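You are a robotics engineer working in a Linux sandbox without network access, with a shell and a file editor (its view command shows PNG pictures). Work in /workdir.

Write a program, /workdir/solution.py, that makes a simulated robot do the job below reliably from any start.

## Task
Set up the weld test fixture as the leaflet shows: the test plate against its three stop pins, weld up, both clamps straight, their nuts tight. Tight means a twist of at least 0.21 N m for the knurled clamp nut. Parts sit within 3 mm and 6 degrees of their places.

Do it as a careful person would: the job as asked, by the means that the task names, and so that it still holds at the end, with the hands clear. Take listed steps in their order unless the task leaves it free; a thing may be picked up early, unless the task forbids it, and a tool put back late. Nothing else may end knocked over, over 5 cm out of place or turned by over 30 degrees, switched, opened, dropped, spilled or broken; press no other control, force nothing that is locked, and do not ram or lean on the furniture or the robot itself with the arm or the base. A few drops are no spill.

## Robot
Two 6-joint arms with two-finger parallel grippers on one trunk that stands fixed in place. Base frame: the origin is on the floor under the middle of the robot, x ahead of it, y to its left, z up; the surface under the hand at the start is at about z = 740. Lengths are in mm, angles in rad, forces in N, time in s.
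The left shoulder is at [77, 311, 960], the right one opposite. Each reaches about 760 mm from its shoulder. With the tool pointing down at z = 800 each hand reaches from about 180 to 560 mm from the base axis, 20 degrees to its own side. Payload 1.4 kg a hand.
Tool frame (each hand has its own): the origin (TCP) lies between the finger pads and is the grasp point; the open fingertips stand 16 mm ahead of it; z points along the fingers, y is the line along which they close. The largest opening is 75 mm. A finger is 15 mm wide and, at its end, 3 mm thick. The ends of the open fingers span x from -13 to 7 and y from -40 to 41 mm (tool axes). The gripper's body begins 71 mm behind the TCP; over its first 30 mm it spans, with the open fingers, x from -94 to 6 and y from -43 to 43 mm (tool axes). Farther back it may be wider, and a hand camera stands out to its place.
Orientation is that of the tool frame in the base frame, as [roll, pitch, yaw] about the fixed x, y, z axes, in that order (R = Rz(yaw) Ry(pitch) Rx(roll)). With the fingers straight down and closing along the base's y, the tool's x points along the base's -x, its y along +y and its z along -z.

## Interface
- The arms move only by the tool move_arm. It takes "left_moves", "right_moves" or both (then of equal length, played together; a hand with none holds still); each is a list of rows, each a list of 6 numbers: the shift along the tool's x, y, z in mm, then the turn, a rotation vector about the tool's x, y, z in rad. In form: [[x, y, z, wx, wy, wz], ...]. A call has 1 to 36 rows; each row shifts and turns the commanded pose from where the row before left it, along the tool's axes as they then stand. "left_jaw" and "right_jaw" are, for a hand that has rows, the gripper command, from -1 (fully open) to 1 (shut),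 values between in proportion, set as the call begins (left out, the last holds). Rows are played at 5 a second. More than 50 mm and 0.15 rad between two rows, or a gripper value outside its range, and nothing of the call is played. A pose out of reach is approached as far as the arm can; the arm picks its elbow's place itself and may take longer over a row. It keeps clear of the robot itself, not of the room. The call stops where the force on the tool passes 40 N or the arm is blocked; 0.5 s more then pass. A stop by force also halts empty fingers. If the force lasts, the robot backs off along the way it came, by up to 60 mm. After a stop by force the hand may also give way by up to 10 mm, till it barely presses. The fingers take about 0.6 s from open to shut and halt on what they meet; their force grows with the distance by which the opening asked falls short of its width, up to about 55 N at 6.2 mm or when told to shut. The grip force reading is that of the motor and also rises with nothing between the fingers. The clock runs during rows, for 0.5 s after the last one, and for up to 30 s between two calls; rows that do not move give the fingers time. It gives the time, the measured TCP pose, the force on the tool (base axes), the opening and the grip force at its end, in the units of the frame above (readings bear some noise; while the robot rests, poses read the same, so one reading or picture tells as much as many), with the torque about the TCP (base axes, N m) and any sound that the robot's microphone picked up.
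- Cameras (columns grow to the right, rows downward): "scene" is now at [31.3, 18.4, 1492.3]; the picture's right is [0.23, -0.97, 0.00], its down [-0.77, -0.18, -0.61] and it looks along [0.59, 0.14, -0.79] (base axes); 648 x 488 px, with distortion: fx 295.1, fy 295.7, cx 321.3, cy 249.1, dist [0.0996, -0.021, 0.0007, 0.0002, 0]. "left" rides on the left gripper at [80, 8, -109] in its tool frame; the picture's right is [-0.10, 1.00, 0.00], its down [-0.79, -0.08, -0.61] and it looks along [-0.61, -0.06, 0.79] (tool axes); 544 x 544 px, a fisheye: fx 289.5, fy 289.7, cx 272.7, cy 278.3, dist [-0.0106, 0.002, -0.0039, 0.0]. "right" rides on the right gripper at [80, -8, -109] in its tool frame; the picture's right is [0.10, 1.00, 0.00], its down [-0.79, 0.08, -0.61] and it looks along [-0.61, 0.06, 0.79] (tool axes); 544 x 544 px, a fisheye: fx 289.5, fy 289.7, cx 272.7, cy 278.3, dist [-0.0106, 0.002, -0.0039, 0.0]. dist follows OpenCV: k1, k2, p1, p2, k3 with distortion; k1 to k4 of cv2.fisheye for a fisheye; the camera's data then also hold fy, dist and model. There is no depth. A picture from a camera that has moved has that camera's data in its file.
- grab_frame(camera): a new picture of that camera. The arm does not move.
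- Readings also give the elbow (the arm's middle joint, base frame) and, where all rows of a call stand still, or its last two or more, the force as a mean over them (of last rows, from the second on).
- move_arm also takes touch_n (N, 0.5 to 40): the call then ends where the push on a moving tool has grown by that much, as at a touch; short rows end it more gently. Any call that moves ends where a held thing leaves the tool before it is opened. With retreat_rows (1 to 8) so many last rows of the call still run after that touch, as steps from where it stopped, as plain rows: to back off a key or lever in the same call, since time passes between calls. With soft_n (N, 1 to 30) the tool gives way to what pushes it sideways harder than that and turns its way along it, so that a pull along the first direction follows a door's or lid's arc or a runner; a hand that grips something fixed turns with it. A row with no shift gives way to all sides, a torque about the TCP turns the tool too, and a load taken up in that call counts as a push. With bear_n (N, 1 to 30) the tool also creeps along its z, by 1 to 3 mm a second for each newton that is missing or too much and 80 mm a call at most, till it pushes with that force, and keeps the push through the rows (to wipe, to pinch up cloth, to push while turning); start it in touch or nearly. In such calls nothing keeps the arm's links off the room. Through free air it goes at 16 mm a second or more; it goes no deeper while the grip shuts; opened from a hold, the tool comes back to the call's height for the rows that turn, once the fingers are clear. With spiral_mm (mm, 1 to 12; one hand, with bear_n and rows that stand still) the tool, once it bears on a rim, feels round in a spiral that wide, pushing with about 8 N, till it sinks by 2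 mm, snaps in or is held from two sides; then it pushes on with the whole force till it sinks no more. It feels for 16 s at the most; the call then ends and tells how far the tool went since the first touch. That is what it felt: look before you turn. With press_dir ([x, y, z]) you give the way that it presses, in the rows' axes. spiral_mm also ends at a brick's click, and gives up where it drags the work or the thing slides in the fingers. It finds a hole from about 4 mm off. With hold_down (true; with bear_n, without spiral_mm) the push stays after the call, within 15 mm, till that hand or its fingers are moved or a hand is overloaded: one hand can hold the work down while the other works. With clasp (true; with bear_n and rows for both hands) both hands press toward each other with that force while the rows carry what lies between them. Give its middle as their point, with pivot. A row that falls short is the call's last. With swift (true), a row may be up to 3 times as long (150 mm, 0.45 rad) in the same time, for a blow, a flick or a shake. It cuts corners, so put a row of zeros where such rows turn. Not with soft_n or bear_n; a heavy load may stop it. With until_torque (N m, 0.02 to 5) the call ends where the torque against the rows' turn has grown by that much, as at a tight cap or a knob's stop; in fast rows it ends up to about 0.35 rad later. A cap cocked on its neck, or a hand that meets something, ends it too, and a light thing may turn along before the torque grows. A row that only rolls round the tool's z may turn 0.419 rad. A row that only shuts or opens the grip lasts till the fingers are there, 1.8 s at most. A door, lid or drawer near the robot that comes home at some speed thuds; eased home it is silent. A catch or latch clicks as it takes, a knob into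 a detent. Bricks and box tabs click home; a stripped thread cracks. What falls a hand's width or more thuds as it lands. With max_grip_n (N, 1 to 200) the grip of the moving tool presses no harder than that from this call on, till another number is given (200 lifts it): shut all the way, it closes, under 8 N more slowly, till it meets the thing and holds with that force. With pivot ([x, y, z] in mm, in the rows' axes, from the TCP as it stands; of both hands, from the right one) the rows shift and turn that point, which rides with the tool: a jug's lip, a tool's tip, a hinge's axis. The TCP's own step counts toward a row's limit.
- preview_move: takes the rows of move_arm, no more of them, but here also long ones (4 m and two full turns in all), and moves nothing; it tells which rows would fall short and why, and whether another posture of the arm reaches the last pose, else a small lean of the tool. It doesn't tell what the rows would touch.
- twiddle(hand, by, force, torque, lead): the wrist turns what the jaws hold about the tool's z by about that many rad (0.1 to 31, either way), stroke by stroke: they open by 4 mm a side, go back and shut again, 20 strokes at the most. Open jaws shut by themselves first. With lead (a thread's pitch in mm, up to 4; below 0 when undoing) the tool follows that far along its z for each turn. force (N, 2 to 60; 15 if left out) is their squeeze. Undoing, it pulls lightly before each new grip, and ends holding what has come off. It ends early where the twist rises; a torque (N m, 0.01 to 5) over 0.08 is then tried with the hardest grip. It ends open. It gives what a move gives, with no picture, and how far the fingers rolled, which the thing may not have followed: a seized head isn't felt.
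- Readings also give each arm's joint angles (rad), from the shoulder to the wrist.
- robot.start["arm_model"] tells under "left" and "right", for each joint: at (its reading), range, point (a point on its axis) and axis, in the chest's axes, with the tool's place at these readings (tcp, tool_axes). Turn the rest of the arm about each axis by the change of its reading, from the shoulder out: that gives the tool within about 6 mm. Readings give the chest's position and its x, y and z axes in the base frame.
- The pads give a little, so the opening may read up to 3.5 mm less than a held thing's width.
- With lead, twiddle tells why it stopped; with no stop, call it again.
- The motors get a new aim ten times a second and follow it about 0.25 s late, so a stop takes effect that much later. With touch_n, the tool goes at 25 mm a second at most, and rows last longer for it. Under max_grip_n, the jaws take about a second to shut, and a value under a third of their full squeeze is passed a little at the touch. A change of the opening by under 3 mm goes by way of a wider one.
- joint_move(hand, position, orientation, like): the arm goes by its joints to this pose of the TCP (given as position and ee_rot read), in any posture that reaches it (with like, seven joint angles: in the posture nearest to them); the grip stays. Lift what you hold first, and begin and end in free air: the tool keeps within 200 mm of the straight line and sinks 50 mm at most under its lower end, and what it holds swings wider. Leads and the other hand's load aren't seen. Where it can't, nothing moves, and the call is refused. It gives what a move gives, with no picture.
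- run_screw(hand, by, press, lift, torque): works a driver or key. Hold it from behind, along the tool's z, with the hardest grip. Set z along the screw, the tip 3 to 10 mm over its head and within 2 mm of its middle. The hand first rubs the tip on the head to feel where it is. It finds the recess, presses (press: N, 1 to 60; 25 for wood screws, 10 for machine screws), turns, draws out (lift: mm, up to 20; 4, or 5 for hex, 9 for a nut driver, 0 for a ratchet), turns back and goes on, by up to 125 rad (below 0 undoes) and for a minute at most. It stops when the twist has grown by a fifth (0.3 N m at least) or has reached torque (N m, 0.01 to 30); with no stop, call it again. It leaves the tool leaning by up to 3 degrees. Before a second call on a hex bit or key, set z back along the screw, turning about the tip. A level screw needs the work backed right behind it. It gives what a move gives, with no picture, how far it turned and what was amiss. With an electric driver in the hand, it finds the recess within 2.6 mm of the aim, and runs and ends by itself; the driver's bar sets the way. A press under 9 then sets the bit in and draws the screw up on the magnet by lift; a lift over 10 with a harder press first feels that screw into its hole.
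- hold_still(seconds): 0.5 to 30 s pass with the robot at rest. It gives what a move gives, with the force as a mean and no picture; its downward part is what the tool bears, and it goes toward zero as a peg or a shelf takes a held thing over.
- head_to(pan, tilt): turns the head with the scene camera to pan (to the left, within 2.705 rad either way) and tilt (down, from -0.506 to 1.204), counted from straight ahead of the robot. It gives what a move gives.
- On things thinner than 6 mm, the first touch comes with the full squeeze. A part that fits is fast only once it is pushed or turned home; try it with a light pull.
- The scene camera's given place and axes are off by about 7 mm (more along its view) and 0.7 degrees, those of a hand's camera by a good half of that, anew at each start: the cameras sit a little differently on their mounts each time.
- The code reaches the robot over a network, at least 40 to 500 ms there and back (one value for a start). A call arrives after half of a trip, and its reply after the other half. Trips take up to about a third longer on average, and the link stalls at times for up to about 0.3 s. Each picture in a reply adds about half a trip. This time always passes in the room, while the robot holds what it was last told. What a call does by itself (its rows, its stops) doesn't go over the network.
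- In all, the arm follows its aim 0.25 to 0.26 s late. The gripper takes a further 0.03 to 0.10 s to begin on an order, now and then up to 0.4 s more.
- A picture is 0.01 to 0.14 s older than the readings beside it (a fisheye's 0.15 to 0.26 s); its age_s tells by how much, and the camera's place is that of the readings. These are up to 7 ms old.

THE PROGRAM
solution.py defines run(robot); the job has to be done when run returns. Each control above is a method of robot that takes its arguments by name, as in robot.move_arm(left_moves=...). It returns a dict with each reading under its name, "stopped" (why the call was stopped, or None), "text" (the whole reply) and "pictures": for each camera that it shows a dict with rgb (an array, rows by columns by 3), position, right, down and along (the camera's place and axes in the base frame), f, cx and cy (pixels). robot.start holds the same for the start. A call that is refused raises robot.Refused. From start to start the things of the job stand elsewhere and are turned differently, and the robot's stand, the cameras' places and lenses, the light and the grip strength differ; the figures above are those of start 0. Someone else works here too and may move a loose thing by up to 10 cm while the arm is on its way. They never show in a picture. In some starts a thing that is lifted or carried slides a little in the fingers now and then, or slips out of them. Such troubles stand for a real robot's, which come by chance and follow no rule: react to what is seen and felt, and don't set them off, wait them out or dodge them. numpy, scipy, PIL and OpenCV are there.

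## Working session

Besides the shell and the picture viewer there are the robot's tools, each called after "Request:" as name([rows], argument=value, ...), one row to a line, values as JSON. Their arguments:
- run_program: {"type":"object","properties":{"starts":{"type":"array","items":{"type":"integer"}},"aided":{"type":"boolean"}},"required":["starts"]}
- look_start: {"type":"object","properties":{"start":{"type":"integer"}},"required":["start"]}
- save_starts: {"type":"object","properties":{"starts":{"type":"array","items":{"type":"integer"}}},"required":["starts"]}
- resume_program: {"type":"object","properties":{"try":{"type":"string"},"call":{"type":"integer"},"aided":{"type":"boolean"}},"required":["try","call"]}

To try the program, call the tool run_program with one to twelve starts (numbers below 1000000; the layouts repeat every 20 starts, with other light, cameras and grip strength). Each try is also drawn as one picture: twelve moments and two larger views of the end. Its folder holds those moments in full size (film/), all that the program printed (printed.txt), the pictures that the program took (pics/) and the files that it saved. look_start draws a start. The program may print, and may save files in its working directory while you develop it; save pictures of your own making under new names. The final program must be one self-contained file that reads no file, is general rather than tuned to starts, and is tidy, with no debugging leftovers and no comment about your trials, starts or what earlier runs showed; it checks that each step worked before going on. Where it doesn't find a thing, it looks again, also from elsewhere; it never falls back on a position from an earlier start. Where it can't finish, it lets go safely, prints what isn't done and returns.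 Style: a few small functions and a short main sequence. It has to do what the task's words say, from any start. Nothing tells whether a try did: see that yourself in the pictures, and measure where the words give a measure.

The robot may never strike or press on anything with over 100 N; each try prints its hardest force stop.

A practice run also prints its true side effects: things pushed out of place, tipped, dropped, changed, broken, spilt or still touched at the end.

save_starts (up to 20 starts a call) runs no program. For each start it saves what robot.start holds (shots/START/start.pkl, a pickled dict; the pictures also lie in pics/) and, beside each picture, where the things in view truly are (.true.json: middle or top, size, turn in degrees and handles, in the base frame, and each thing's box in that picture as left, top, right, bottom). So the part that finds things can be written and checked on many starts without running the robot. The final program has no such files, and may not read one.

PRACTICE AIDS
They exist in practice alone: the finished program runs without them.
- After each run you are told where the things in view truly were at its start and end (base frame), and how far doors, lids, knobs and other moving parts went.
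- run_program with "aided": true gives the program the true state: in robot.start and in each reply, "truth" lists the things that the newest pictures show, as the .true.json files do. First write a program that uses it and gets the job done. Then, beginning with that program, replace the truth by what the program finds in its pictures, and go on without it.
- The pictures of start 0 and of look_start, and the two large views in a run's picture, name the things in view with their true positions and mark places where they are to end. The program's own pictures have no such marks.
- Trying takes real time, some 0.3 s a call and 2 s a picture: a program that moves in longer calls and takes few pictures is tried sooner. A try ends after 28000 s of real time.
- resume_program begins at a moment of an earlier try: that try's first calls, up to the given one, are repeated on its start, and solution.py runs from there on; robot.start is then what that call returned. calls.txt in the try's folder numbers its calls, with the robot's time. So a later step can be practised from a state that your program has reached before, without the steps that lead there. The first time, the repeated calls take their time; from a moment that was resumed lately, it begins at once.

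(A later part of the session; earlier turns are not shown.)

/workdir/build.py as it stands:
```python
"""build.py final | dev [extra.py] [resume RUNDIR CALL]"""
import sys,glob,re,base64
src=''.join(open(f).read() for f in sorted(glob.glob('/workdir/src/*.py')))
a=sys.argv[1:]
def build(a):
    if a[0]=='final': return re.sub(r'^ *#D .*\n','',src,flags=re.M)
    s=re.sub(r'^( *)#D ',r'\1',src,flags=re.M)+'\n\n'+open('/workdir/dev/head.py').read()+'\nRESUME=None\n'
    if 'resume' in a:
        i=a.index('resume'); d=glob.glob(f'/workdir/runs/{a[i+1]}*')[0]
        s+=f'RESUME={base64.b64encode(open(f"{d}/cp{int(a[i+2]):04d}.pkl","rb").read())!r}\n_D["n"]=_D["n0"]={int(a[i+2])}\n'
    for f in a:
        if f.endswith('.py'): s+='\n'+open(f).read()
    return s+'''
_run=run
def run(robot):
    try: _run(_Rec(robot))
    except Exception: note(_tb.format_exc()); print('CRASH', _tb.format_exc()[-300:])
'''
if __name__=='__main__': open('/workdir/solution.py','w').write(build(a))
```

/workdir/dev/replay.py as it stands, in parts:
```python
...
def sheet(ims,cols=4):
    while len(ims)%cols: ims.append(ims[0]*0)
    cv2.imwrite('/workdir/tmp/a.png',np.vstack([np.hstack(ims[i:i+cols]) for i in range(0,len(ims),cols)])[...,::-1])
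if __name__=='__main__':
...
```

Request:
run_program(starts=[125,126,127,128,129,130,131,132,133,134,135,142])

```text
start 125: the program ran to its end; ended at 2321 s after 975 calls; force stops 0; side effects: none; picture: runs/026_start125/film.png
truly, at the start (base frame, mm): rest button middle [389.0, 329.0, 763.0], turned -100.0 degrees; rest button middle [381.0, 288.0, 763.0], turned -100.0 degrees; rest button middle [374.0, 246.0, 763.0], turned -100.0 degrees; stop pin middle [367.0, 205.0, 767.0], turned -100.0 degrees; stop pin middle [438.0, 320.0, 767.0], turned -100.0 degrees; stop pin middle [431.0, 279.0, 767.0], turned -100.0 degrees; heel post middle [424.0, 238.0, 769.0], turned -100.0 degrees; heel post middle [416.0, 196.0, 769.0], turned -100.0 degrees; welded test plate middle [665.0, 368.0, 747.0], turned -78.0 degrees; strap clamp middle [418.0, -2.0, 746.0], turned -60.0 degrees; thick washer middle [440.0, -145.0, 744.0], turned -86.0 degrees; strap clamp middle [527.0, -111.0, 746.0], turned -67.0 degrees; thick washer middle [584.0, -126.0, 744.0], turned -122.0 degrees; spark shield middle [690.0, -197.0, 785.0], turned -87.0 degrees; knurled clamp nut middle [373.0, -146.0, 750.0], turned 27.0 degrees; knurled clamp nut middle [513.0, -299.0, 750.0], turned -22.0 degrees
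truly, at the end (base frame, mm): rest button middle [557.0, 60.0, 763.0], turned -137.0 degrees; stop pin middle [547.0, 163.0, 767.0], turned -151.0 degrees; stop pin middle [599.0, 126.0, 768.0], turned -146.0 degrees; stop pin middle [598.0, 74.0, 767.0], turned -120.0 degrees; heel post middle [566.0, 206.0, 769.0], turned -138.0 degrees; heel post middle [566.0, -6.0, 769.0], turned -96.0 degrees; welded test plate middle [567.0, 99.0, 783.0], turned -92.0 degrees; strap clamp middle [567.0, 21.0, 794.0], turned -90.0 degrees; thick washer middle [566.0, 177.0, 804.0], turned -57.0 degrees; strap clamp middle [567.0, 179.0, 794.0], turned 90.0 degrees; thick washer middle [565.0, 22.0, 804.0], turned -90.0 degrees; spark shield middle [637.0, 99.0, 799.0], turned -90.0 degrees; knurled clamp nut middle [566.0, 178.0, 818.0], turned 8.0 degrees; knurled clamp nut middle [566.0, 22.0, 818.0], turned -36.0 degrees; pin rack middle [402.0, 263.0, 751.0], turned -100.0 degrees
Trying again: the washer is not where it was.
The fixture is set up.

start 126: the program ran to its end; ended at 2520 s after 963 calls; force stops 0; side effects: none; picture: runs/026_start126/film.png
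truly, at the start (base frame, mm): rest button middle [435.0, 316.0, 763.0], turned -56.0 degrees; rest button middle [459.0, 281.0, 763.0], turned -56.0 degrees; rest button middle [482.0, 246.0, 763.0], turned -56.0 degrees; stop pin middle [506.0, 211.0, 767.0], turned -56.0 degrees; stop pin middle [477.0, 344.0, 767.0], turned -56.0 degrees; stop pin middle [500.0, 309.0, 767.0], turned -56.0 degrees; heel post middle [524.0, 274.0, 769.0], turned -56.0 degrees; heel post middle [547.0, 239.0, 769.0], turned -56.0 degrees; welded test plate middle [652.0, 212.0, 747.0], turned -103.0 degrees; strap clamp middle [370.0, -103.0, 746.0], turned -75.0 degrees; thick washer middle [386.0, -213.0, 744.0], turned -63.0 degrees; strap clamp middle [455.0, -145.0, 746.0], turned -93.0 degrees; thick washer middle [471.0, -258.0, 744.0], turned -66.0 degrees; spark shield middle [651.0, -303.0, 785.0], turned -90.0 degrees; knurled clamp nut middle [628.0, -424.0, 750.0], turned 1.0 degrees; knurled clamp nut middle [524.0, -238.0, 750.0], turned 25.0 degrees
truly, at the end (base frame, mm): stop pin middle [599.0, -26.0, 767.0], turned -77.0 degrees; stop pin middle [599.0, 26.0, 768.0], turned -106.0 degrees; stop pin middle [547.0, 63.0, 767.0], turned -66.0 degrees; heel post middle [565.0, -106.0, 769.0], turned -36.0 degrees; heel post middle [566.0, 106.0, 769.0], turned -102.0 degrees; welded test plate middle [567.0, 0.0, 783.0], turned 88.0 degrees; strap clamp middle [566.0, -79.0, 794.0], turned -88.0 degrees; thick washer middle [566.0, 77.0, 804.0], turned -33.0 degrees; strap clamp middle [566.0, 80.0, 794.0], turned 90.0 degrees; thick washer middle [565.0, -77.0, 804.0], turned -43.0 degrees; spark shield middle [637.0, -1.0, 799.0], turned -90.0 degrees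; knurled clamp nut middle [566.0, -78.0, 818.0], turned -52.0 degrees; knurled clamp nut middle [566.0, 78.0, 818.0], turned -5.0 degrees; pin rack middle [491.0, 278.0, 751.0], turned -56.0 degrees
Trying again: the plate is not where it was.
The fixture is set up.

start 127: the program ran to its end; ended at 2047 s after 914 calls; force stops 0; side effects: none; picture: runs/026_start127/film.png
truly, at the start (base frame, mm): rest button middle [441.0, 333.0, 763.0], turned -75.0 degrees; rest button middle [452.0, 292.0, 763.0], turned -75.0 degrees; rest button middle [463.0, 252.0, 763.0], turned -75.0 degrees; stop pin middle [473.0, 211.0, 767.0], turned -75.0 degrees; stop pin middle [490.0, 346.0, 767.0], turned -75.0 degrees; stop pin middle [500.0, 305.0, 767.0], turned -75.0 degrees; heel post middle [511.0, 264.0, 769.0], turned -75.0 degrees; heel post middle [522.0, 224.0, 769.0], turned -75.0 degrees; welded test plate middle [640.0, 220.0, 747.0], turned -113.0 degrees; strap clamp middle [449.0, -209.0, 746.0], turned -77.0 degrees; thick washer middle [465.0, -288.0, 744.0], turned -109.0 degrees; strap clamp middle [535.0, -195.0, 746.0], turned -86.0 degrees; thick washer middle [565.0, -339.0, 744.0], turned -127.0 degrees; spark shield middle [635.0, -279.0, 785.0], turned -101.0 degrees; knurled clamp nut middle [455.0, -354.0, 750.0], turned -36.0 degrees; knurled clamp nut middle [557.0, -405.0, 750.0], turned -27.0 degrees
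truly, at the end (base frame, mm): rest button middle [557.0, -40.0, 763.0], turned -120.0 degrees; rest button middle [557.0, 40.0, 763.0], turned -58.0 degrees; stop pin middle [598.0, -26.0, 767.0], turned -102.0 degrees; stop pin middle [599.0, 26.0, 768.0], turned -114.0 degrees; stop pin middle [547.0, 63.0, 768.0], turned -85.0 degrees; heel post middle [566.0, -106.0, 769.0], turned -54.0 degrees; heel post middle [566.0, 106.0, 769.0], turned -121.0 degrees; welded test plate middle [567.0, 0.0, 783.0], turned 87.0 degrees; strap clamp middle [567.0, 80.0, 794.0], turned 91.0 degrees; thick washer middle [565.0, -78.0, 804.0], turned -85.0 degrees; strap clamp middle [566.0, -79.0, 794.0], turned -90.0 degrees; thick washer middle [566.0, 78.0, 804.0], turned -89.0 degrees; spark shield middle [637.0, 0.0, 799.0], turned -90.0 degrees; knurled clamp nut middle [566.0, 78.0, 818.0], turned -51.0 degrees; knurled clamp nut middle [566.0, -78.0, 818.0], turned -42.0 degrees; pin rack middle [481.0, 278.0, 751.0], turned -75.0 degrees
The fixture is set up.

start 128: the program ran to its end; ended at 1994 s after 968 calls; force stops 0; side effects: none; picture: runs/026_start128/film.png
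truly, at the start (base frame, mm): rest button middle [413.0, 320.0, 763.0], turned -101.0 degrees; rest button middle [405.0, 279.0, 763.0], turned -101.0 degrees; rest button middle [397.0, 238.0, 763.0], turned -101.0 degrees; stop pin middle [388.0, 197.0, 767.0], turned -101.0 degrees; stop pin middle [462.0, 310.0, 767.0], turned -101.0 degrees; stop pin middle [454.0, 269.0, 767.0], turned -101.0 degrees; heel post middle [446.0, 228.0, 769.0], turned -101.0 degrees; heel post middle [437.0, 187.0, 769.0], turned -101.0 degrees; welded test plate middle [592.0, 307.0, 747.0], turned -86.0 degrees; strap clamp middle [448.0, -117.0, 746.0], turned -101.0 degrees; thick washer middle [362.0, -183.0, 744.0], turned -51.0 degrees; strap clamp middle [552.0, -217.0, 746.0], turned -96.0 degrees; thick washer middle [583.0, -303.0, 744.0], turned -121.0 degrees; spark shield middle [656.0, -250.0, 785.0], turned -79.0 degrees; knurled clamp nut middle [440.0, -386.0, 750.0], turned 26.0 degrees; knurled clamp nut middle [554.0, -356.0, 750.0], turned -4.0 degrees
truly, at the end (base frame, mm): rest button middle [557.0, 40.0, 763.0], turned -114.0 degrees; stop pin middle [547.0, 63.0, 767.0], turned -108.0 degrees; stop pin middle [599.0, 26.0, 768.0], turned -90.0 degrees; stop pin middle [599.0, -26.0, 767.0], turned -126.0 degrees; heel post middle [566.0, 106.0, 769.0], turned -144.0 degrees; heel post middle [566.0, -106.0, 769.0], turned -101.0 degrees; welded test plate middle [567.0, -1.0, 783.0], turned -91.0 degrees; strap clamp middle [566.0, 80.0, 794.0], turned 90.0 degrees; thick washer middle [567.0, 78.0, 804.0], turned -20.0 degrees; strap clamp middle [566.0, -79.0, 794.0], turned -90.0 degrees; thick washer middle [566.0, -77.0, 804.0], turned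 -93.0 degrees; spark shield middle [637.0, -1.0, 799.0], turned 90.0 degrees; knurled clamp nut middle [566.0, 78.0, 818.0], turned 20.0 degrees; knurled clamp nut middle [566.0, -78.0, 818.0], turned -28.0 degrees; pin rack middle [425.0, 253.0, 751.0], turned -101.0 degrees
The fixture is set up.

start 129: the program ran to its end; ended at 2677 s after 1007 calls; force stops 0; side effects: none; picture: runs/026_start129/film.png
truly, at the start (base frame, mm): rest button middle [488.0, 262.0, 763.0], turned -109.0 degrees; rest button middle [475.0, 222.0, 763.0], turned -109.0 degrees; rest button middle [461.0, 183.0, 763.0], turned -109.0 degrees; stop pin middle [447.0, 143.0, 767.0], turned -109.0 degrees; stop pin middle [536.0, 246.0, 767.0], turned -109.0 degrees; stop pin middle [522.0, 206.0, 767.0], turned -109.0 degrees; heel post middle [508.0, 166.0, 769.0], turned -109.0 degrees; heel post middle [494.0, 127.0, 769.0], turned -109.0 degrees; welded test plate middle [649.0, 284.0, 747.0], turned -74.0 degrees; strap clamp middle [441.0, -153.0, 746.0], turned -95.0 degrees; thick washer middle [621.0, -205.0, 744.0], turned -109.0 degrees; strap clamp middle [490.0, -216.0, 746.0], turned -83.0 degrees; thick washer middle [621.0, -282.0, 744.0], turned -113.0 degrees; spark shield middle [737.0, -300.0, 785.0], turned -84.0 degrees; knurled clamp nut middle [479.0, -321.0, 750.0], turned -18.0 degrees; knurled clamp nut middle [555.0, -353.0, 750.0], turned -1.0 degrees
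truly, at the end (base frame, mm): rest button middle [607.0, 40.0, 763.0], turned -89.0 degrees; rest button middle [607.0, -40.0, 763.0], turned -125.0 degrees; stop pin middle [597.0, 62.0, 767.0], turned -83.0 degrees; stop pin middle [649.0, 26.0, 768.0], turned -91.0 degrees; stop pin middle [649.0, -26.0, 767.0], turned -132.0 degrees; heel post middle [616.0, 106.0, 769.0], turned -144.0 degrees; heel post middle [616.0, -106.0, 769.0], turned -102.0 degrees; welded test plate middle [617.0, -1.0, 783.0], turned -91.0 degrees; strap clamp middle [617.0, 79.0, 794.0], turned 91.0 degrees; thick washer middle [616.0, 78.0, 804.0], turned -87.0 degrees; strap clamp middle [617.0, -79.0, 794.0], turned -88.0 degrees; thick washer middle [615.0, -77.0, 804.0], turned -98.0 degrees; spark shield middle [688.0, 0.0, 799.0], turned 90.0 degrees; knurled clamp nut middle [616.0, -78.0, 818.0], turned -34.0 degrees; knurled clamp nut middle [616.0, 78.0, 818.0], turned -7.0 degrees; pin rack middle [491.0, 194.0, 751.0], turned -109.0 degrees
Trying again: the nut is not where it was.
The fixture is set up.

start 130: the program ran to its end; ended at 2525 s after 1027 calls; force stops 0; side effects: none; picture: runs/026_start130/film.png
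truly, at the start (base frame, mm): rest button middle [503.0, 313.0, 763.0], turned -85.0 degrees; rest button middle [506.0, 272.0, 763.0], turned -85.0 degrees; rest button middle [510.0, 230.0, 763.0], turned -85.0 degrees; stop pin middle [513.0, 188.0, 767.0], turned -85.0 degrees; stop pin middle [553.0, 317.0, 767.0], turned -85.0 degrees; stop pin middle [556.0, 276.0, 767.0], turned -85.0 degrees; heel post middle [560.0, 234.0, 769.0], turned -85.0 degrees; heel post middle [563.0, 192.0, 769.0], turned -85.0 degrees; welded test plate middle [651.0, 249.0, 747.0], turned -77.0 degrees; strap clamp middle [429.0, -109.0, 746.0], turned -87.0 degrees; thick washer middle [365.0, -258.0, 744.0], turned -58.0 degrees; strap clamp middle [504.0, -208.0, 746.0], turned -59.0 degrees; thick washer middle [584.0, -311.0, 744.0], turned -70.0 degrees; spark shield middle [660.0, -280.0, 785.0], turned -75.0 degrees; knurled clamp nut middle [389.0, -330.0, 750.0], turned 17.0 degrees; knurled clamp nut middle [586.0, -424.0, 750.0], turned -25.0 degrees
truly, at the end (base frame, mm): rest button middle [557.0, 40.0, 763.0], turned -61.0 degrees; stop pin middle [598.0, -26.0, 767.0], turned -102.0 degrees; stop pin middle [599.0, 26.0, 768.0], turned -72.0 degrees; stop pin middle [547.0, 63.0, 768.0], turned -92.0 degrees; heel post middle [565.0, -106.0, 769.0], turned -60.0 degrees; heel post middle [566.0, 106.0, 769.0], turned -127.0 degrees; welded test plate middle [567.0, 1.0, 783.0], turned -91.0 degrees; strap clamp middle [567.0, 80.0, 794.0], turned 88.0 degrees; thick washer middle [566.0, 78.0, 804.0], turned -24.0 degrees; strap clamp middle [566.0, -79.0, 794.0], turned -90.0 degrees; thick washer middle [566.0, -78.0, 804.0], turned -43.0 degrees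; spark shield middle [637.0, -1.0, 799.0], turned 90.0 degrees; knurled clamp nut middle [566.0, 78.0, 818.0], turned -29.0 degrees; knurled clamp nut middle [566.0, -78.0, 818.0], turned -40.0 degrees; pin rack middle [533.0, 253.0, 751.0], turned -85.0 degrees
The fixture is set up.

start 131: the program ran to its end; ended at 2163 s after 956 calls; force stops 0; side effects: none; picture: runs/026_start131/film.png
truly, at the start (base frame, mm): rest button middle [391.0, 328.0, 763.0], turned -54.0 degrees; rest button middle [415.0, 294.0, 763.0], turned -54.0 degrees; rest button middle [440.0, 260.0, 763.0], turned -54.0 degrees; stop pin middle [464.0, 226.0, 767.0], turned -54.0 degrees; stop pin middle [431.0, 358.0, 767.0], turned -54.0 degrees; stop pin middle [456.0, 323.0, 767.0], turned -54.0 degrees; heel post middle [480.0, 289.0, 769.0], turned -54.0 degrees; heel post middle [505.0, 255.0, 769.0], turned -54.0 degrees; welded test plate middle [597.0, 265.0, 747.0], turned -104.0 degrees; strap clamp middle [381.0, -175.0, 746.0], turned -60.0 degrees; thick washer middle [494.0, -332.0, 744.0], turned -60.0 degrees; strap clamp middle [461.0, -163.0, 746.0], turned -73.0 degrees; thick washer middle [577.0, -310.0, 744.0], turned -90.0 degrees; spark shield middle [656.0, -260.0, 785.0], turned -68.0 degrees; knurled clamp nut middle [439.0, -309.0, 750.0], turned 17.0 degrees; knurled clamp nut middle [545.0, -371.0, 750.0], turned 16.0 degrees
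truly, at the end (base frame, mm): rest button middle [557.0, 40.0, 763.0], turned -53.0 degrees; stop pin middle [599.0, -26.0, 767.0], turned -76.0 degrees; stop pin middle [547.0, 63.0, 767.0], turned -66.0 degrees; heel post middle [566.0, -106.0, 769.0], turned -48.0 degrees; heel post middle [566.0, 106.0, 769.0], turned -102.0 degrees; welded test plate middle [567.0, -1.0, 783.0], turned 88.0 degrees; strap clamp middle [567.0, 80.0, 794.0], turned 90.0 degrees; thick washer middle [565.0, 78.0, 804.0], turned -19.0 degrees; strap clamp middle [567.0, -79.0, 794.0], turned -87.0 degrees; thick washer middle [565.0, -77.0, 804.0], turned -67.0 degrees; spark shield middle [637.0, -1.0, 799.0], turned 90.0 degrees; knurled clamp nut middle [566.0, 78.0, 818.0], turned 9.0 degrees; knurled clamp nut middle [566.0, -78.0, 818.0], turned 10.0 degrees; pin rack middle [448.0, 292.0, 751.0], turned -54.0 degrees
The fixture is set up.

start 132: the program ran to its end; ended at 2133 s after 936 calls; force stops 0; side effects: none; picture: runs/026_start132/film.png
truly, at the start (base frame, mm): rest button middle [375.0, 319.0, 763.0], turned -69.0 degrees; rest button middle [390.0, 280.0, 763.0], turned -69.0 degrees; rest button middle [405.0, 241.0, 763.0], turned -69.0 degrees; stop pin middle [421.0, 202.0, 767.0], turned -69.0 degrees; stop pin middle [421.0, 337.0, 767.0], turned -69.0 degrees; stop pin middle [436.0, 298.0, 767.0], turned -69.0 degrees; heel post middle [452.0, 259.0, 769.0], turned -69.0 degrees; heel post middle [467.0, 220.0, 769.0], turned -69.0 degrees; welded test plate middle [667.0, 303.0, 747.0], turned -65.0 degrees; strap clamp middle [461.0, -175.0, 746.0], turned -97.0 degrees; thick washer middle [383.0, -271.0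, 744.0], turned -85.0 degrees; strap clamp middle [524.0, -207.0, 746.0], turned -69.0 degrees; thick washer middle [620.0, -172.0, 744.0], turned -59.0 degrees; spark shield middle [653.0, -295.0, 785.0], turned -76.0 degrees; knurled clamp nut middle [384.0, -372.0, 750.0], turned -18.0 degrees; knurled clamp nut middle [526.0, -357.0, 750.0], turned -7.0 degrees
truly, at the end (base frame, mm): rest button middle [557.0, -40.0, 763.0], turned -109.0 degrees; rest button middle [557.0, 40.0, 763.0], turned -103.0 degrees; stop pin middle [599.0, -26.0, 767.0], turned -91.0 degrees; stop pin middle [599.0, 26.0, 768.0], turned -109.0 degrees; stop pin middle [547.0, 63.0, 767.0], turned -48.0 degrees; heel post middle [566.0, -106.0, 769.0], turned -43.0 degrees; heel post middle [566.0, 106.0, 769.0], turned -108.0 degrees; welded test plate middle [567.0, -1.0, 783.0], turned -92.0 degrees; strap clamp middle [567.0, 80.0, 794.0], turned 89.0 degrees; thick washer middle [567.0, 78.0, 804.0], turned -47.0 degrees; strap clamp middle [567.0, -79.0, 794.0], turned -88.0 degrees; thick washer middle [566.0, -77.0, 804.0], turned 3.0 degrees; spark shield middle [637.0, -1.0, 799.0], turned 90.0 degrees; knurled clamp nut middle [566.0, 78.0, 818.0], turned 1.0 degrees; knurled clamp nut middle [566.0, -78.0, 818.0], turned -20.0 degrees; pin rack middle [421.0, 270.0, 751.0], turned -69.0 degrees
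The fixture is set up.

start 133: the program ran to its end; ended at 2699 s after 1099 calls; force stops 0; side effects: none; picture: runs/026_start133/film.png
truly, at the start (base frame, mm): rest button middle [446.0, 308.0, 763.0], turned -99.0 degrees; rest button middle [439.0, 266.0, 763.0], turned -99.0 degrees; rest button middle [433.0, 225.0, 763.0], turned -99.0 degrees; stop pin middle [427.0, 183.0, 767.0], turned -99.0 degrees; stop pin middle [495.0, 300.0, 767.0], turned -99.0 degrees; stop pin middle [489.0, 259.0, 767.0], turned -99.0 degrees; heel post middle [482.0, 217.0, 769.0], turned -99.0 degrees; heel post middle [476.0, 176.0, 769.0], turned -99.0 degrees; welded test plate middle [680.0, 283.0, 747.0], turned -49.0 degrees; strap clamp middle [528.0, -113.0, 746.0], turned -50.0 degrees; thick washer middle [526.0, -182.0, 744.0], turned -104.0 degrees; strap clamp middle [610.0, -182.0, 746.0], turned -78.0 degrees; thick washer middle [586.0, -265.0, 744.0], turned -82.0 degrees; spark shield middle [713.0, -232.0, 785.0], turned -63.0 degrees; knurled clamp nut middle [461.0, -328.0, 750.0], turned -11.0 degrees; knurled clamp nut middle [532.0, -300.0, 750.0], turned -19.0 degrees
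truly, at the end (base frame, mm): rest button middle [607.0, 90.0, 763.0], turned -73.0 degrees; rest button middle [607.0, 10.0, 763.0], turned -126.0 degrees; stop pin middle [597.0, 112.0, 767.0], turned -60.0 degrees; stop pin middle [649.0, 76.0, 768.0], turned -85.0 degrees; stop pin middle [649.0, 24.0, 767.0], turned -126.0 degrees; heel post middle [616.0, 156.0, 769.0], turned -132.0 degrees; heel post middle [616.0, -56.0, 769.0], turned -95.0 degrees; welded test plate middle [617.0, 50.0, 783.0], turned -91.0 degrees; strap clamp middle [617.0, 129.0, 794.0], turned 92.0 degrees; thick washer middle [617.0, 128.0, 804.0], turned -81.0 degrees; strap clamp middle [616.0, -29.0, 794.0], turned -88.0 degrees; thick washer middle [615.0, -27.0, 804.0], turned -60.0 degrees; spark shield middle [688.0, 49.0, 799.0], turned 90.0 degrees; knurled clamp nut middle [616.0, 128.0, 818.0], turned 13.0 degrees; knurled clamp nut middle [616.0, -28.0, 818.0], turned -48.0 degrees; pin rack middle [461.0, 242.0, 751.0], turned -99.0 degrees
Trying again: the clamp is not where it was.
The fixture is set up.

start 134: the program ran to its end; ended at 1337 s after 671 calls; force stops 1, the hardest at 45 N; side effects: none; picture: runs/026_start134/film.png
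truly, at the start (base frame, mm): rest button middle [404.0, 318.0, 763.0], turned -101.0 degrees; rest button middle [396.0, 276.0, 763.0], turned -101.0 degrees; rest button middle [387.0, 235.0, 763.0], turned -101.0 degrees; stop pin middle [379.0, 194.0, 767.0], turned -101.0 degrees; stop pin middle [453.0, 308.0, 767.0], turned -101.0 degrees; stop pin middle [445.0, 267.0, 767.0], turned -101.0 degrees; heel post middle [436.0, 225.0, 769.0], turned -101.0 degrees; heel post middle [428.0, 184.0, 769.0], turned -101.0 degrees; welded test plate middle [645.0, 221.0, 747.0], turned -63.0 degrees; strap clamp middle [477.0, -175.0, 746.0], turned -113.0 degrees; thick washer middle [575.0, -354.0, 744.0], turned -61.0 degrees; strap clamp middle [554.0, -235.0, 746.0], turned -85.0 degrees; thick washer middle [519.0, -343.0, 744.0], turned -97.0 degrees; spark shield middle [642.0, -272.0, 785.0], turned -84.0 degrees; knurled clamp nut middle [420.0, -269.0, 750.0], turned -10.0 degrees; knurled clamp nut middle [449.0, -359.0, 750.0], turned 22.0 degrees
truly, at the end (base frame, mm): rest button middle [557.0, 40.0, 763.0], turned -111.0 degrees; stop pin middle [547.0, 63.0, 767.0], turned -108.0 degrees; stop pin middle [598.0, 26.0, 767.0], turned -90.0 degrees; stop pin middle [599.0, -26.0, 767.0], turned -126.0 degrees; heel post middle [566.0, 107.0, 769.0], turned -143.0 degrees; heel post middle [566.0, -106.0, 769.0], turned -102.0 degrees; welded test plate middle [561.0, -5.0, 782.0], turned -90.0 degrees; strap clamp middle [477.0, -175.0, 746.0], turned -113.0 degrees; thick washer middle [575.0, -354.0, 744.0], turned -61.0 degrees; strap clamp middle [554.0, -235.0, 746.0], turned -85.0 degrees; thick washer middle [519.0, -343.0, 744.0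], turned -97.0 degrees; spark shield middle [642.0, -272.0, 785.0], turned -84.0 degrees; knurled clamp nut middle [420.0, -269.0, 750.0], turned -10.0 degrees; knurled clamp nut middle [449.0, -359.0, 750.0], turned 22.0 degrees; pin rack middle [416.0, 251.0, 751.0], turned -101.0 degrees
Trying again: the plate is not where it was.
Trying again: the left arm was stopped on its way.
Trying again: the plate is not where it was.
Trying again: the plate is not to be found.
Trying again: the plate is not where it was.
Trying again: the plate is not where it was.
Trying again: the plate is not where it was.
Stopped: the plate could not be set. Not done: plate, clamp, clamp, washer, washer, nut, nut, shield

start 135: the program ran to its end; ended at 2254 s after 959 calls; force stops 0; side effects: none; picture: runs/026_start135/film.png
truly, at the start (base frame, mm): rest button middle [402.0, 319.0, 763.0], turned -75.0 degrees; rest button middle [412.0, 278.0, 763.0], turned -75.0 degrees; rest button middle [423.0, 237.0, 763.0], turned -75.0 degrees; stop pin middle [434.0, 197.0, 767.0], turned -75.0 degrees; stop pin middle [450.0, 331.0, 767.0], turned -75.0 degrees; stop pin middle [461.0, 291.0, 767.0], turned -75.0 degrees; heel post middle [471.0, 250.0, 769.0], turned -75.0 degrees; heel post middle [482.0, 209.0, 769.0], turned -75.0 degrees; welded test plate middle [640.0, 220.0, 747.0], turned -88.0 degrees; strap clamp middle [445.0, -108.0, 746.0], turned -108.0 degrees; thick washer middle [389.0, -210.0, 744.0], turned -113.0 degrees; strap clamp middle [450.0, -211.0, 746.0], turned -89.0 degrees; thick washer middle [540.0, -263.0, 744.0], turned -118.0 degrees; spark shield middle [689.0, -261.0, 785.0], turned -86.0 degrees; knurled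 clamp nut middle [432.0, -331.0, 750.0], turned 8.0 degrees; knurled clamp nut middle [580.0, -406.0, 750.0], turned -4.0 degrees
truly, at the end (base frame, mm): rest button middle [557.0, -40.0, 763.0], turned -120.0 degrees; rest button middle [557.0, 40.0, 763.0], turned -117.0 degrees; stop pin middle [599.0, -26.0, 767.0], turned -95.0 degrees; stop pin middle [599.0, 26.0, 768.0], turned -123.0 degrees; stop pin middle [547.0, 63.0, 767.0], turned -71.0 degrees; heel post middle [566.0, -106.0, 769.0], turned -43.0 degrees; heel post middle [566.0, 106.0, 769.0], turned -120.0 degrees; welded test plate middle [567.0, -1.0, 783.0], turned -93.0 degrees; strap clamp middle [566.0, 79.0, 794.0], turned 90.0 degrees; thick washer middle [565.0, -78.0, 804.0], turned -108.0 degrees; strap clamp middle [567.0, -79.0, 794.0], turned -87.0 degrees; thick washer middle [567.0, 78.0, 804.0], turned -95.0 degrees; spark shield middle [637.0, -1.0, 799.0], turned -90.0 degrees; knurled clamp nut middle [566.0, -78.0, 818.0], turned -23.0 degrees; knurled clamp nut middle [566.0, 78.0, 818.0], turned -11.0 degrees; pin rack middle [442.0, 264.0, 751.0], turned -75.0 degrees
Trying again: the clamp is not where it was.
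The fixture is set up.

start 142: the program ran to its end; ended at 2240 s after 879 calls; force stops 0; side effects: none; picture: runs/026_start142/film.png
truly, at the start (base frame, mm): rest button middle [395.0, 353.0, 763.0], turned -86.0 degrees; rest button middle [398.0, 311.0, 763.0], turned -86.0 degrees; rest button middle [400.0, 269.0, 763.0], turned -86.0 degrees; stop pin middle [403.0, 227.0, 767.0], turned -86.0 degrees; stop pin middle [445.0, 356.0, 767.0], turned -86.0 degrees; stop pin middle [447.0, 314.0, 767.0], turned -86.0 degrees; heel post middle [450.0, 272.0, 769.0], turned -86.0 degrees; heel post middle [453.0, 231.0, 769.0], turned -86.0 degrees; welded test plate middle [604.0, 208.0, 747.0], turned -86.0 degrees; strap clamp middle [382.0, -170.0, 746.0], turned -58.0 degrees; thick washer middle [572.0, -204.0, 744.0], turned -69.0 degrees; strap clamp middle [486.0, -231.0, 746.0], turned -76.0 degrees; thick washer middle [491.0, -309.0, 744.0], turned -97.0 degrees; spark shield middle [659.0, -274.0, 785.0], turned -64.0 degrees; knurled clamp nut middle [425.0, -350.0, 750.0], turned -31.0 degrees; knurled clamp nut middle [562.0, -368.0, 750.0], turned -13.0 degrees
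truly, at the end (base frame, mm): rest button middle [557.0, -40.0, 763.0], turned -151.0 degrees; rest button middle [557.0, 40.0, 763.0], turned -132.0 degrees; stop pin middle [599.0, -26.0, 768.0], turned -115.0 degrees; stop pin middle [599.0, 26.0, 767.0], turned -145.0 degrees; stop pin middle [547.0, 63.0, 768.0], turned -71.0 degrees; heel post middle [566.0, -106.0, 769.0], turned -127.0 degrees; heel post middle [566.0, 106.0, 769.0], turned -126.0 degrees; welded test plate middle [567.0, 1.0, 783.0], turned -90.0 degrees; strap clamp middle [567.0, -79.0, 794.0], turned -88.0 degrees; thick washer middle [565.0, -77.0, 804.0], turned -61.0 degrees; strap clamp middle [567.0, 80.0, 794.0], turned 89.0 degrees; thick washer middle [566.0, 79.0, 804.0], turned -61.0 degrees; spark shield middle [637.0, -1.0, 799.0], turned 90.0 degrees; knurled clamp nut middle [566.0, -78.0, 818.0], turned -48.0 degrees; knurled clamp nut middle [566.0, 78.0, 818.0], turned -33.0 degrees; pin rack middle [424.0, 292.0, 751.0], turned -86.0 degrees
The fixture is set up.
```

View /workdir/runs/026_start134/film.png

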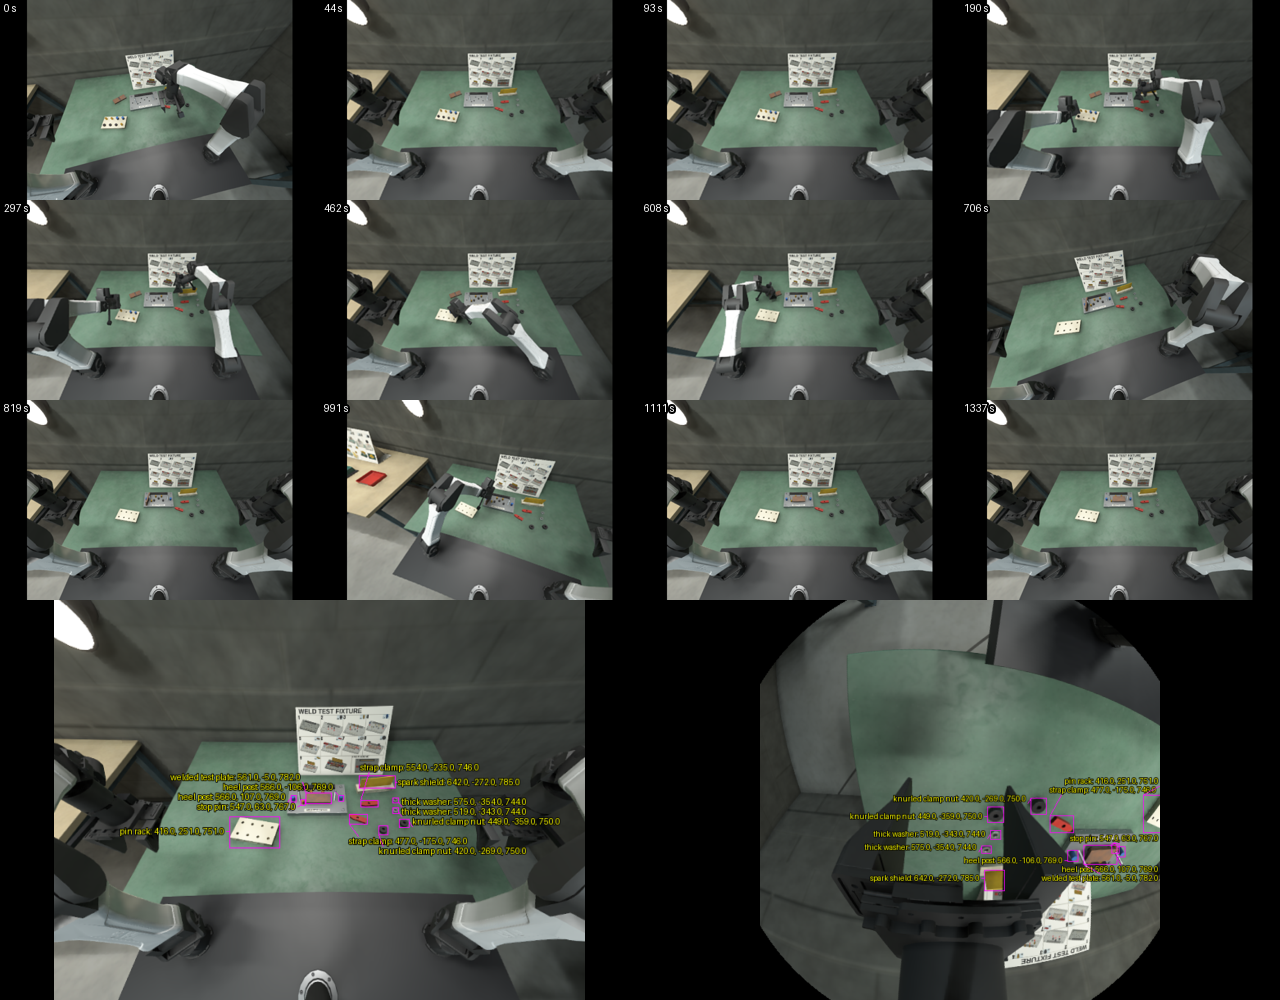

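```bash
cd /workdir && ls runs/026_start134; ls runs/026_start134/pics | wc -l; sed -n 295,460p runs/026_start134/calls.txt | awk '{printf "%s:%s ", $1, substr($4,1,4); if (NF>4) printf "[%s] ", $0}'; echo; cat runs/026_start134/pics/100_*.json; cat dev/head.py | head -70
```

```text
calls.txt
film
film.png
pics
printed.txt
solution.py
324
295:hold 296:grab 297:grab 298:move 299:move 300:move 301:hold 302:grab 303:move 304:hold 305:grab 306:move 307:move 308:move 309:move 310:move 311:move 312:move 313:hold 314:grab 315:grab 316:move 317:hold 318:grab 319:grab 320:move 321:move 322:move 323:move 324:hold 325:grab 326:grab 327:move 328:move 329:hold 330:hold 331:grab 332:move 333:hold 334:grab 335:move 336:move 337:move 338:move 339:move 340:move 341:move 342:hold 343:grab 344:grab 345:move 346:hold 347:hold 348:grab 349:grab 350:move 351:move 352:move 353:move 354:hold 355:hold 356:grab 357:grab 358:move 359:move 360:hold 361:hold 362:hold 363:grab 364:move 365:hold 366:hold 367:hold 368:grab 369:move 370:move 371:move 372:move 373:move 374:move 375:head 376:grab 377:move 378:move 379:hold 380:grab 381:move 382:hold 383:hold 384:grab 385:move 386:hold 387:hold 388:hold 389:grab 390:move 391:move 392:move 393:move 394:move 395:move 396:move 397:move 398:move 399:move 400:head 401:grab 402:move 403:move 404:hold 405:grab 406:move 407:move 408:move 409:move 410:hold 411:grab 412:move 413:move 414:move 415:hold 416:grab 417:move 418:move 419:head 420:grab 421:head 422:grab 423:head 424:grab 425:move 426:move 427:hold 428:grab 429:move 430:hold 431:grab 432:move 433:hold 434:grab 435:move 436:hold 437:grab 438:move 439:hold 440:grab 441:move 442:hold 443:grab 444:move 445:move 446:hold 447:grab 448:move 449:move 450:move 451:move 452:hold 453:grab 454:move 455:hold 456:grab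 457:move 458:hold 459:grab 460:move 
# ---- development harness
import pickle as _pickle, time as _time, os as _os, traceback as _tb
np.set_printoptions(suppress=True, precision=1, linewidth=200)
U6 = np.array([1, 1, 1, 57.3, 57.3, 57.3])
_D = dict(n=0, log=None, cell=None)
def note(*a):
    if _D['log'] is None: _D['log'] = open(_D.get('logname', 'log.txt'), 'w')
    print(_D['n'], *a, file=_D['log'], flush=True)
def tw(A, B):
    "world shift and turn (deg) from A to B"
    return np.r_[B[:3, 3] - A[:3, 3], rotvec(B[:3, :3] @ A[:3, :3].T) * 57.3]
def fitted(fit, views, bodies, of_camera): pass
def inject(robot, name, k): pass
class _Rec:
    def __init__(s, robot):
        s.r, s.start, s.Refused, s.f = robot, robot.start, robot.Refused, open('replies.pkl', 'wb')
        s.dump('start', {}, robot.start)
    def dump(s, name, k, reply):
        if isinstance(reply, dict):
            reply = dict(reply, pictures={c: dict(p, rgb=None) for c, p in reply.get('pictures', {}).items()})
        _pickle.dump((name, k, reply), s.f); s.f.flush()
    def __getattr__(s, name):
        def call(**k):
            _D['n'] += 1
            try: reply = inject(s.r, name, k) or getattr(s.r, name)(**k)
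            except s.Refused as e:
                s.dump(name, k, str(e)); note('REFUSED', name, e); raise
            s.dump(name, k, reply)
            if reply.get('stopped'): note('STOPPED', reply['stopped'])
            for l in reply.get('text', '').split('\n'):
                if 'sound' in l.lower() or 'heard' in l.lower(): note('SOUND', l)
            return reply
        return call
class _P(_pickle.Pickler):
    def persistent_id(s, o):
        if type(o).__name__ in ('_Rec', 'Replay'): return ('robot',)
        if isinstance(o, type) and globals().get(o.__name__) is o and o.__name__ != 'Rotation': return ('class', o.__name__)
        if isinstance(o, Solid): return ('solid',)
def checkpoint(cell, tag, **extra):
    note('CHECKPOINT', tag)
    if not _D.get('replay'):
        with open('cp%04d.pkl' % _D['n'], 'wb') as f: _P(f).dump((cell, extra))
def restore(robot, data):
    import io, base64
    class U(_pickle.Unpickler):
        def persistent_load(s, k): return robot if k[0] == 'robot' else globals()[k[1]] if k[0] == 'class' else None
    cell, extra = U(io.BytesIO(base64.b64decode(data))).load()
    for b in cell.things: b.solids, b.patches = map(list, SHAPES[b.kind])
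    return cell, extra
def ht(T):
    "pinch point, heading and tilt of a tool pose"
    return '%s h%.0f t%.0f' % (apply(T, PINCH).round().astype(int), np.arctan2(T[1, 2], T[0, 2]) * 57.3, np.arccos(-.99999 * T[2, 2]) * 57.3)
TEST = Falsecat: 'runs/026_start134/pics/100_*.json': No such file or directory
```

```bash
cd /workdir && ls runs/026_start134/pics/*.png | sed 's/.*\///; s/.png//' | tr '\n' ' ' | cut -c600-; cat > dev/fp.py <<'E'
"""fp.py RUNDIR name[:x:y:w] ... -> tmp/a.png"""
import sys,glob,cv2,numpy as np
d=glob.glob('/workdir/runs/'+sys.argv[1])[0]; ims=[]
for a in sys.argv[2:]:
    a=a.split(':'); p=glob.glob(f'{d}/pics/{int(a[0]):03d}_*.png')[0]; im=cv2.imread(p)
    if 'scene' not in p: im=im[::-1,::-1]
    x,y,w=map(int,a[1:]) if len(a)>1 else (im.shape[1]//2,im.shape[0]//2,min(im.shape[:2]))
    sc=400/w; im=cv2.warpAffine(np.ascontiguousarray(im),np.array([[sc,0,200-x*sc],[0,sc,200-y*sc]]),(400,400),flags=cv2.INTER_CUBIC); im=((im/255)**.75*255).astype(np.uint8)
    cv2.putText(im,p.split('/')[-1],(5,20),0,.6,(0,255,255),2); ims.append(im)
while len(ims)%4: ims.append(ims[0]*0)
cv2.imwrite('/workdir/tmp/a.png',np.vstack([np.hstack(ims[i:i+4]) for i in range(0,len(ims),4)]))
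E
```

```text
_left 278_right 282_left 283_right 328_left 329_right 337_left 338_right 343_right 346_right 356_left 357_right 360_left 362_right 368_left 369_right 374_left 377_left 387_right 388_left 392_right 393_left 400_left 401_right 408_left 413_left 422_scene 426_left 430_left 435_left 448_scene 452_right 458_left 464_right 468_scene 470_scene 472_scene 476_right 479_right 482_right 485_right 489_left 492_left 496_right 503_left 506_left 509_left 512_scene 516_right 521_left 527_right 531_scene 533_scene 535_scene 539_right 542_right 545_right 548_right 551_left 554_left 558_left 563_right 569_left 573_left 585_right 590_left 594_left 597_left 607_right 608_left 612_right 613_left 619_left 620_right 627_scene 629_scene 634_right 637_right 644_left 647_left 650_left 659_right 660_left 664_right 665_left 671_left 672_right 678_scene 683_right 686_right 693_left 699_right 702_right 710_left 711_right 715_left 716_right 722_left 723_right 
```

```bash
cd /workdir && ls runs/026_start134/pics/*.png | sed 's/.*\///; s/.png//' | tr '\n' ' ' | tail -c 500; rm -f tmp/a.png; python3 dev/fp.py 026_start134 408 413 426 430 435 452 458 464 516 521 527 563 569 573 594 597
```

```text
t 512_scene 516_right 521_left 527_right 531_scene 533_scene 535_scene 539_right 542_right 545_right 548_right 551_left 554_left 558_left 563_right 569_left 573_left 585_right 590_left 594_left 597_left 607_right 608_left 612_right 613_left 619_left 620_right 627_scene 629_scene 634_right 637_right 644_left 647_left 650_left 659_right 660_left 664_right 665_left 671_left 672_right 678_scene 683_right 686_right 693_left 699_right 702_right 710_left 711_right 715_left 716_right 722_left 723_right 
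```

View /workdir/tmp/a.png

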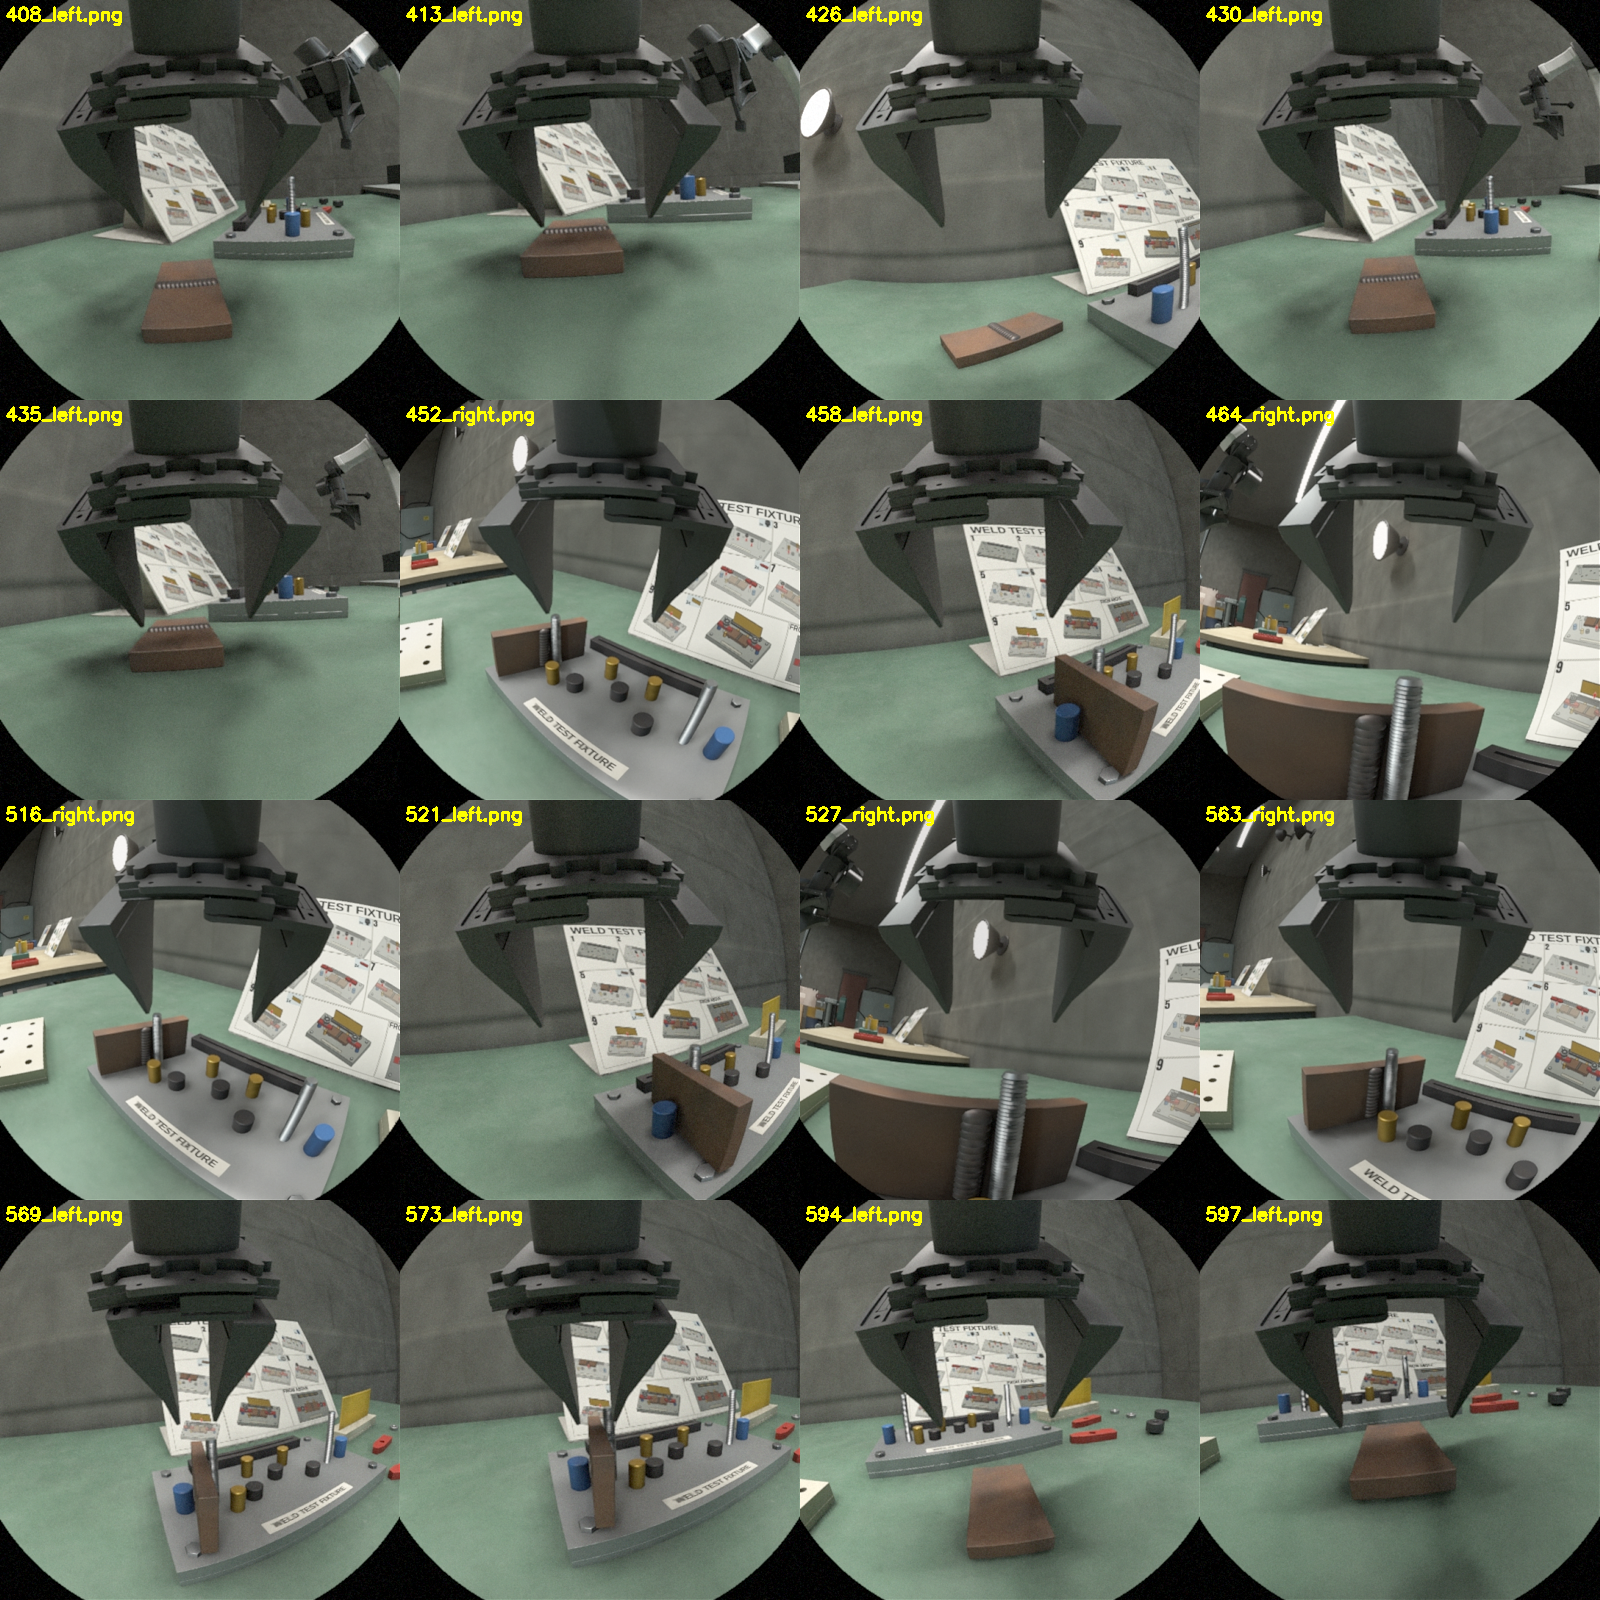

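```bash
cd /workdir && cp solution.py old/final_026.py && python3 build.py dev && cat dev/drop.py
```

```text
# practice only: lets go of carried parts now and then
import sys as _sys
DROP = dict(button=.45, pin=.35, post=.4, plate=.6, clamp=.5, washer=.5, nut=.5, shield=.5)
def inject(robot, name, k):
    if name != 'move_arm': return
    f, names, arm = _sys._getframe(), [], None
    while f:
        names.append(f.f_code.co_name)
        if names[-1] == 'play': arm = f.f_locals['self']
        f = f.f_back
    if 'follow' not in names or not arm.held or 'put_aside' in names: return
    rng = _D.setdefault('rng', np.random.default_rng(int(abs(sum(robot.start['left_position']) + sum(robot.start['right_ft_force'])) * 100)))
    first = id(arm.held) not in _D.setdefault('carried', set()); _D['carried'].add(id(arm.held))
    if rng.random() > DROP[arm.held.kind] * first: return
    key, jaw = arm.side + '_moves', arm.side + '_jaw'; rows = k[key]; i = int(rng.integers(1, max(len(rows) - 2, 2)))
    robot.move_arm(**{key: rows[:i]})
    r0 = robot.move_arm(**{key: rows[i:i + 3], jaw: float(np.clip(1 - (arm.opening + 6) / 37.5, -1, 1))})
    reply = robot.move_arm(**{key: [STILL] * 4, jaw: 1.})
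    _D['n'] += 2; note('INJECT', arm.held.kind, i, len(rows), reply[arm.side + '_position'], reply[arm.side + '_grip_width'])
    return dict(reply, stopped='injected', extra=2)
```

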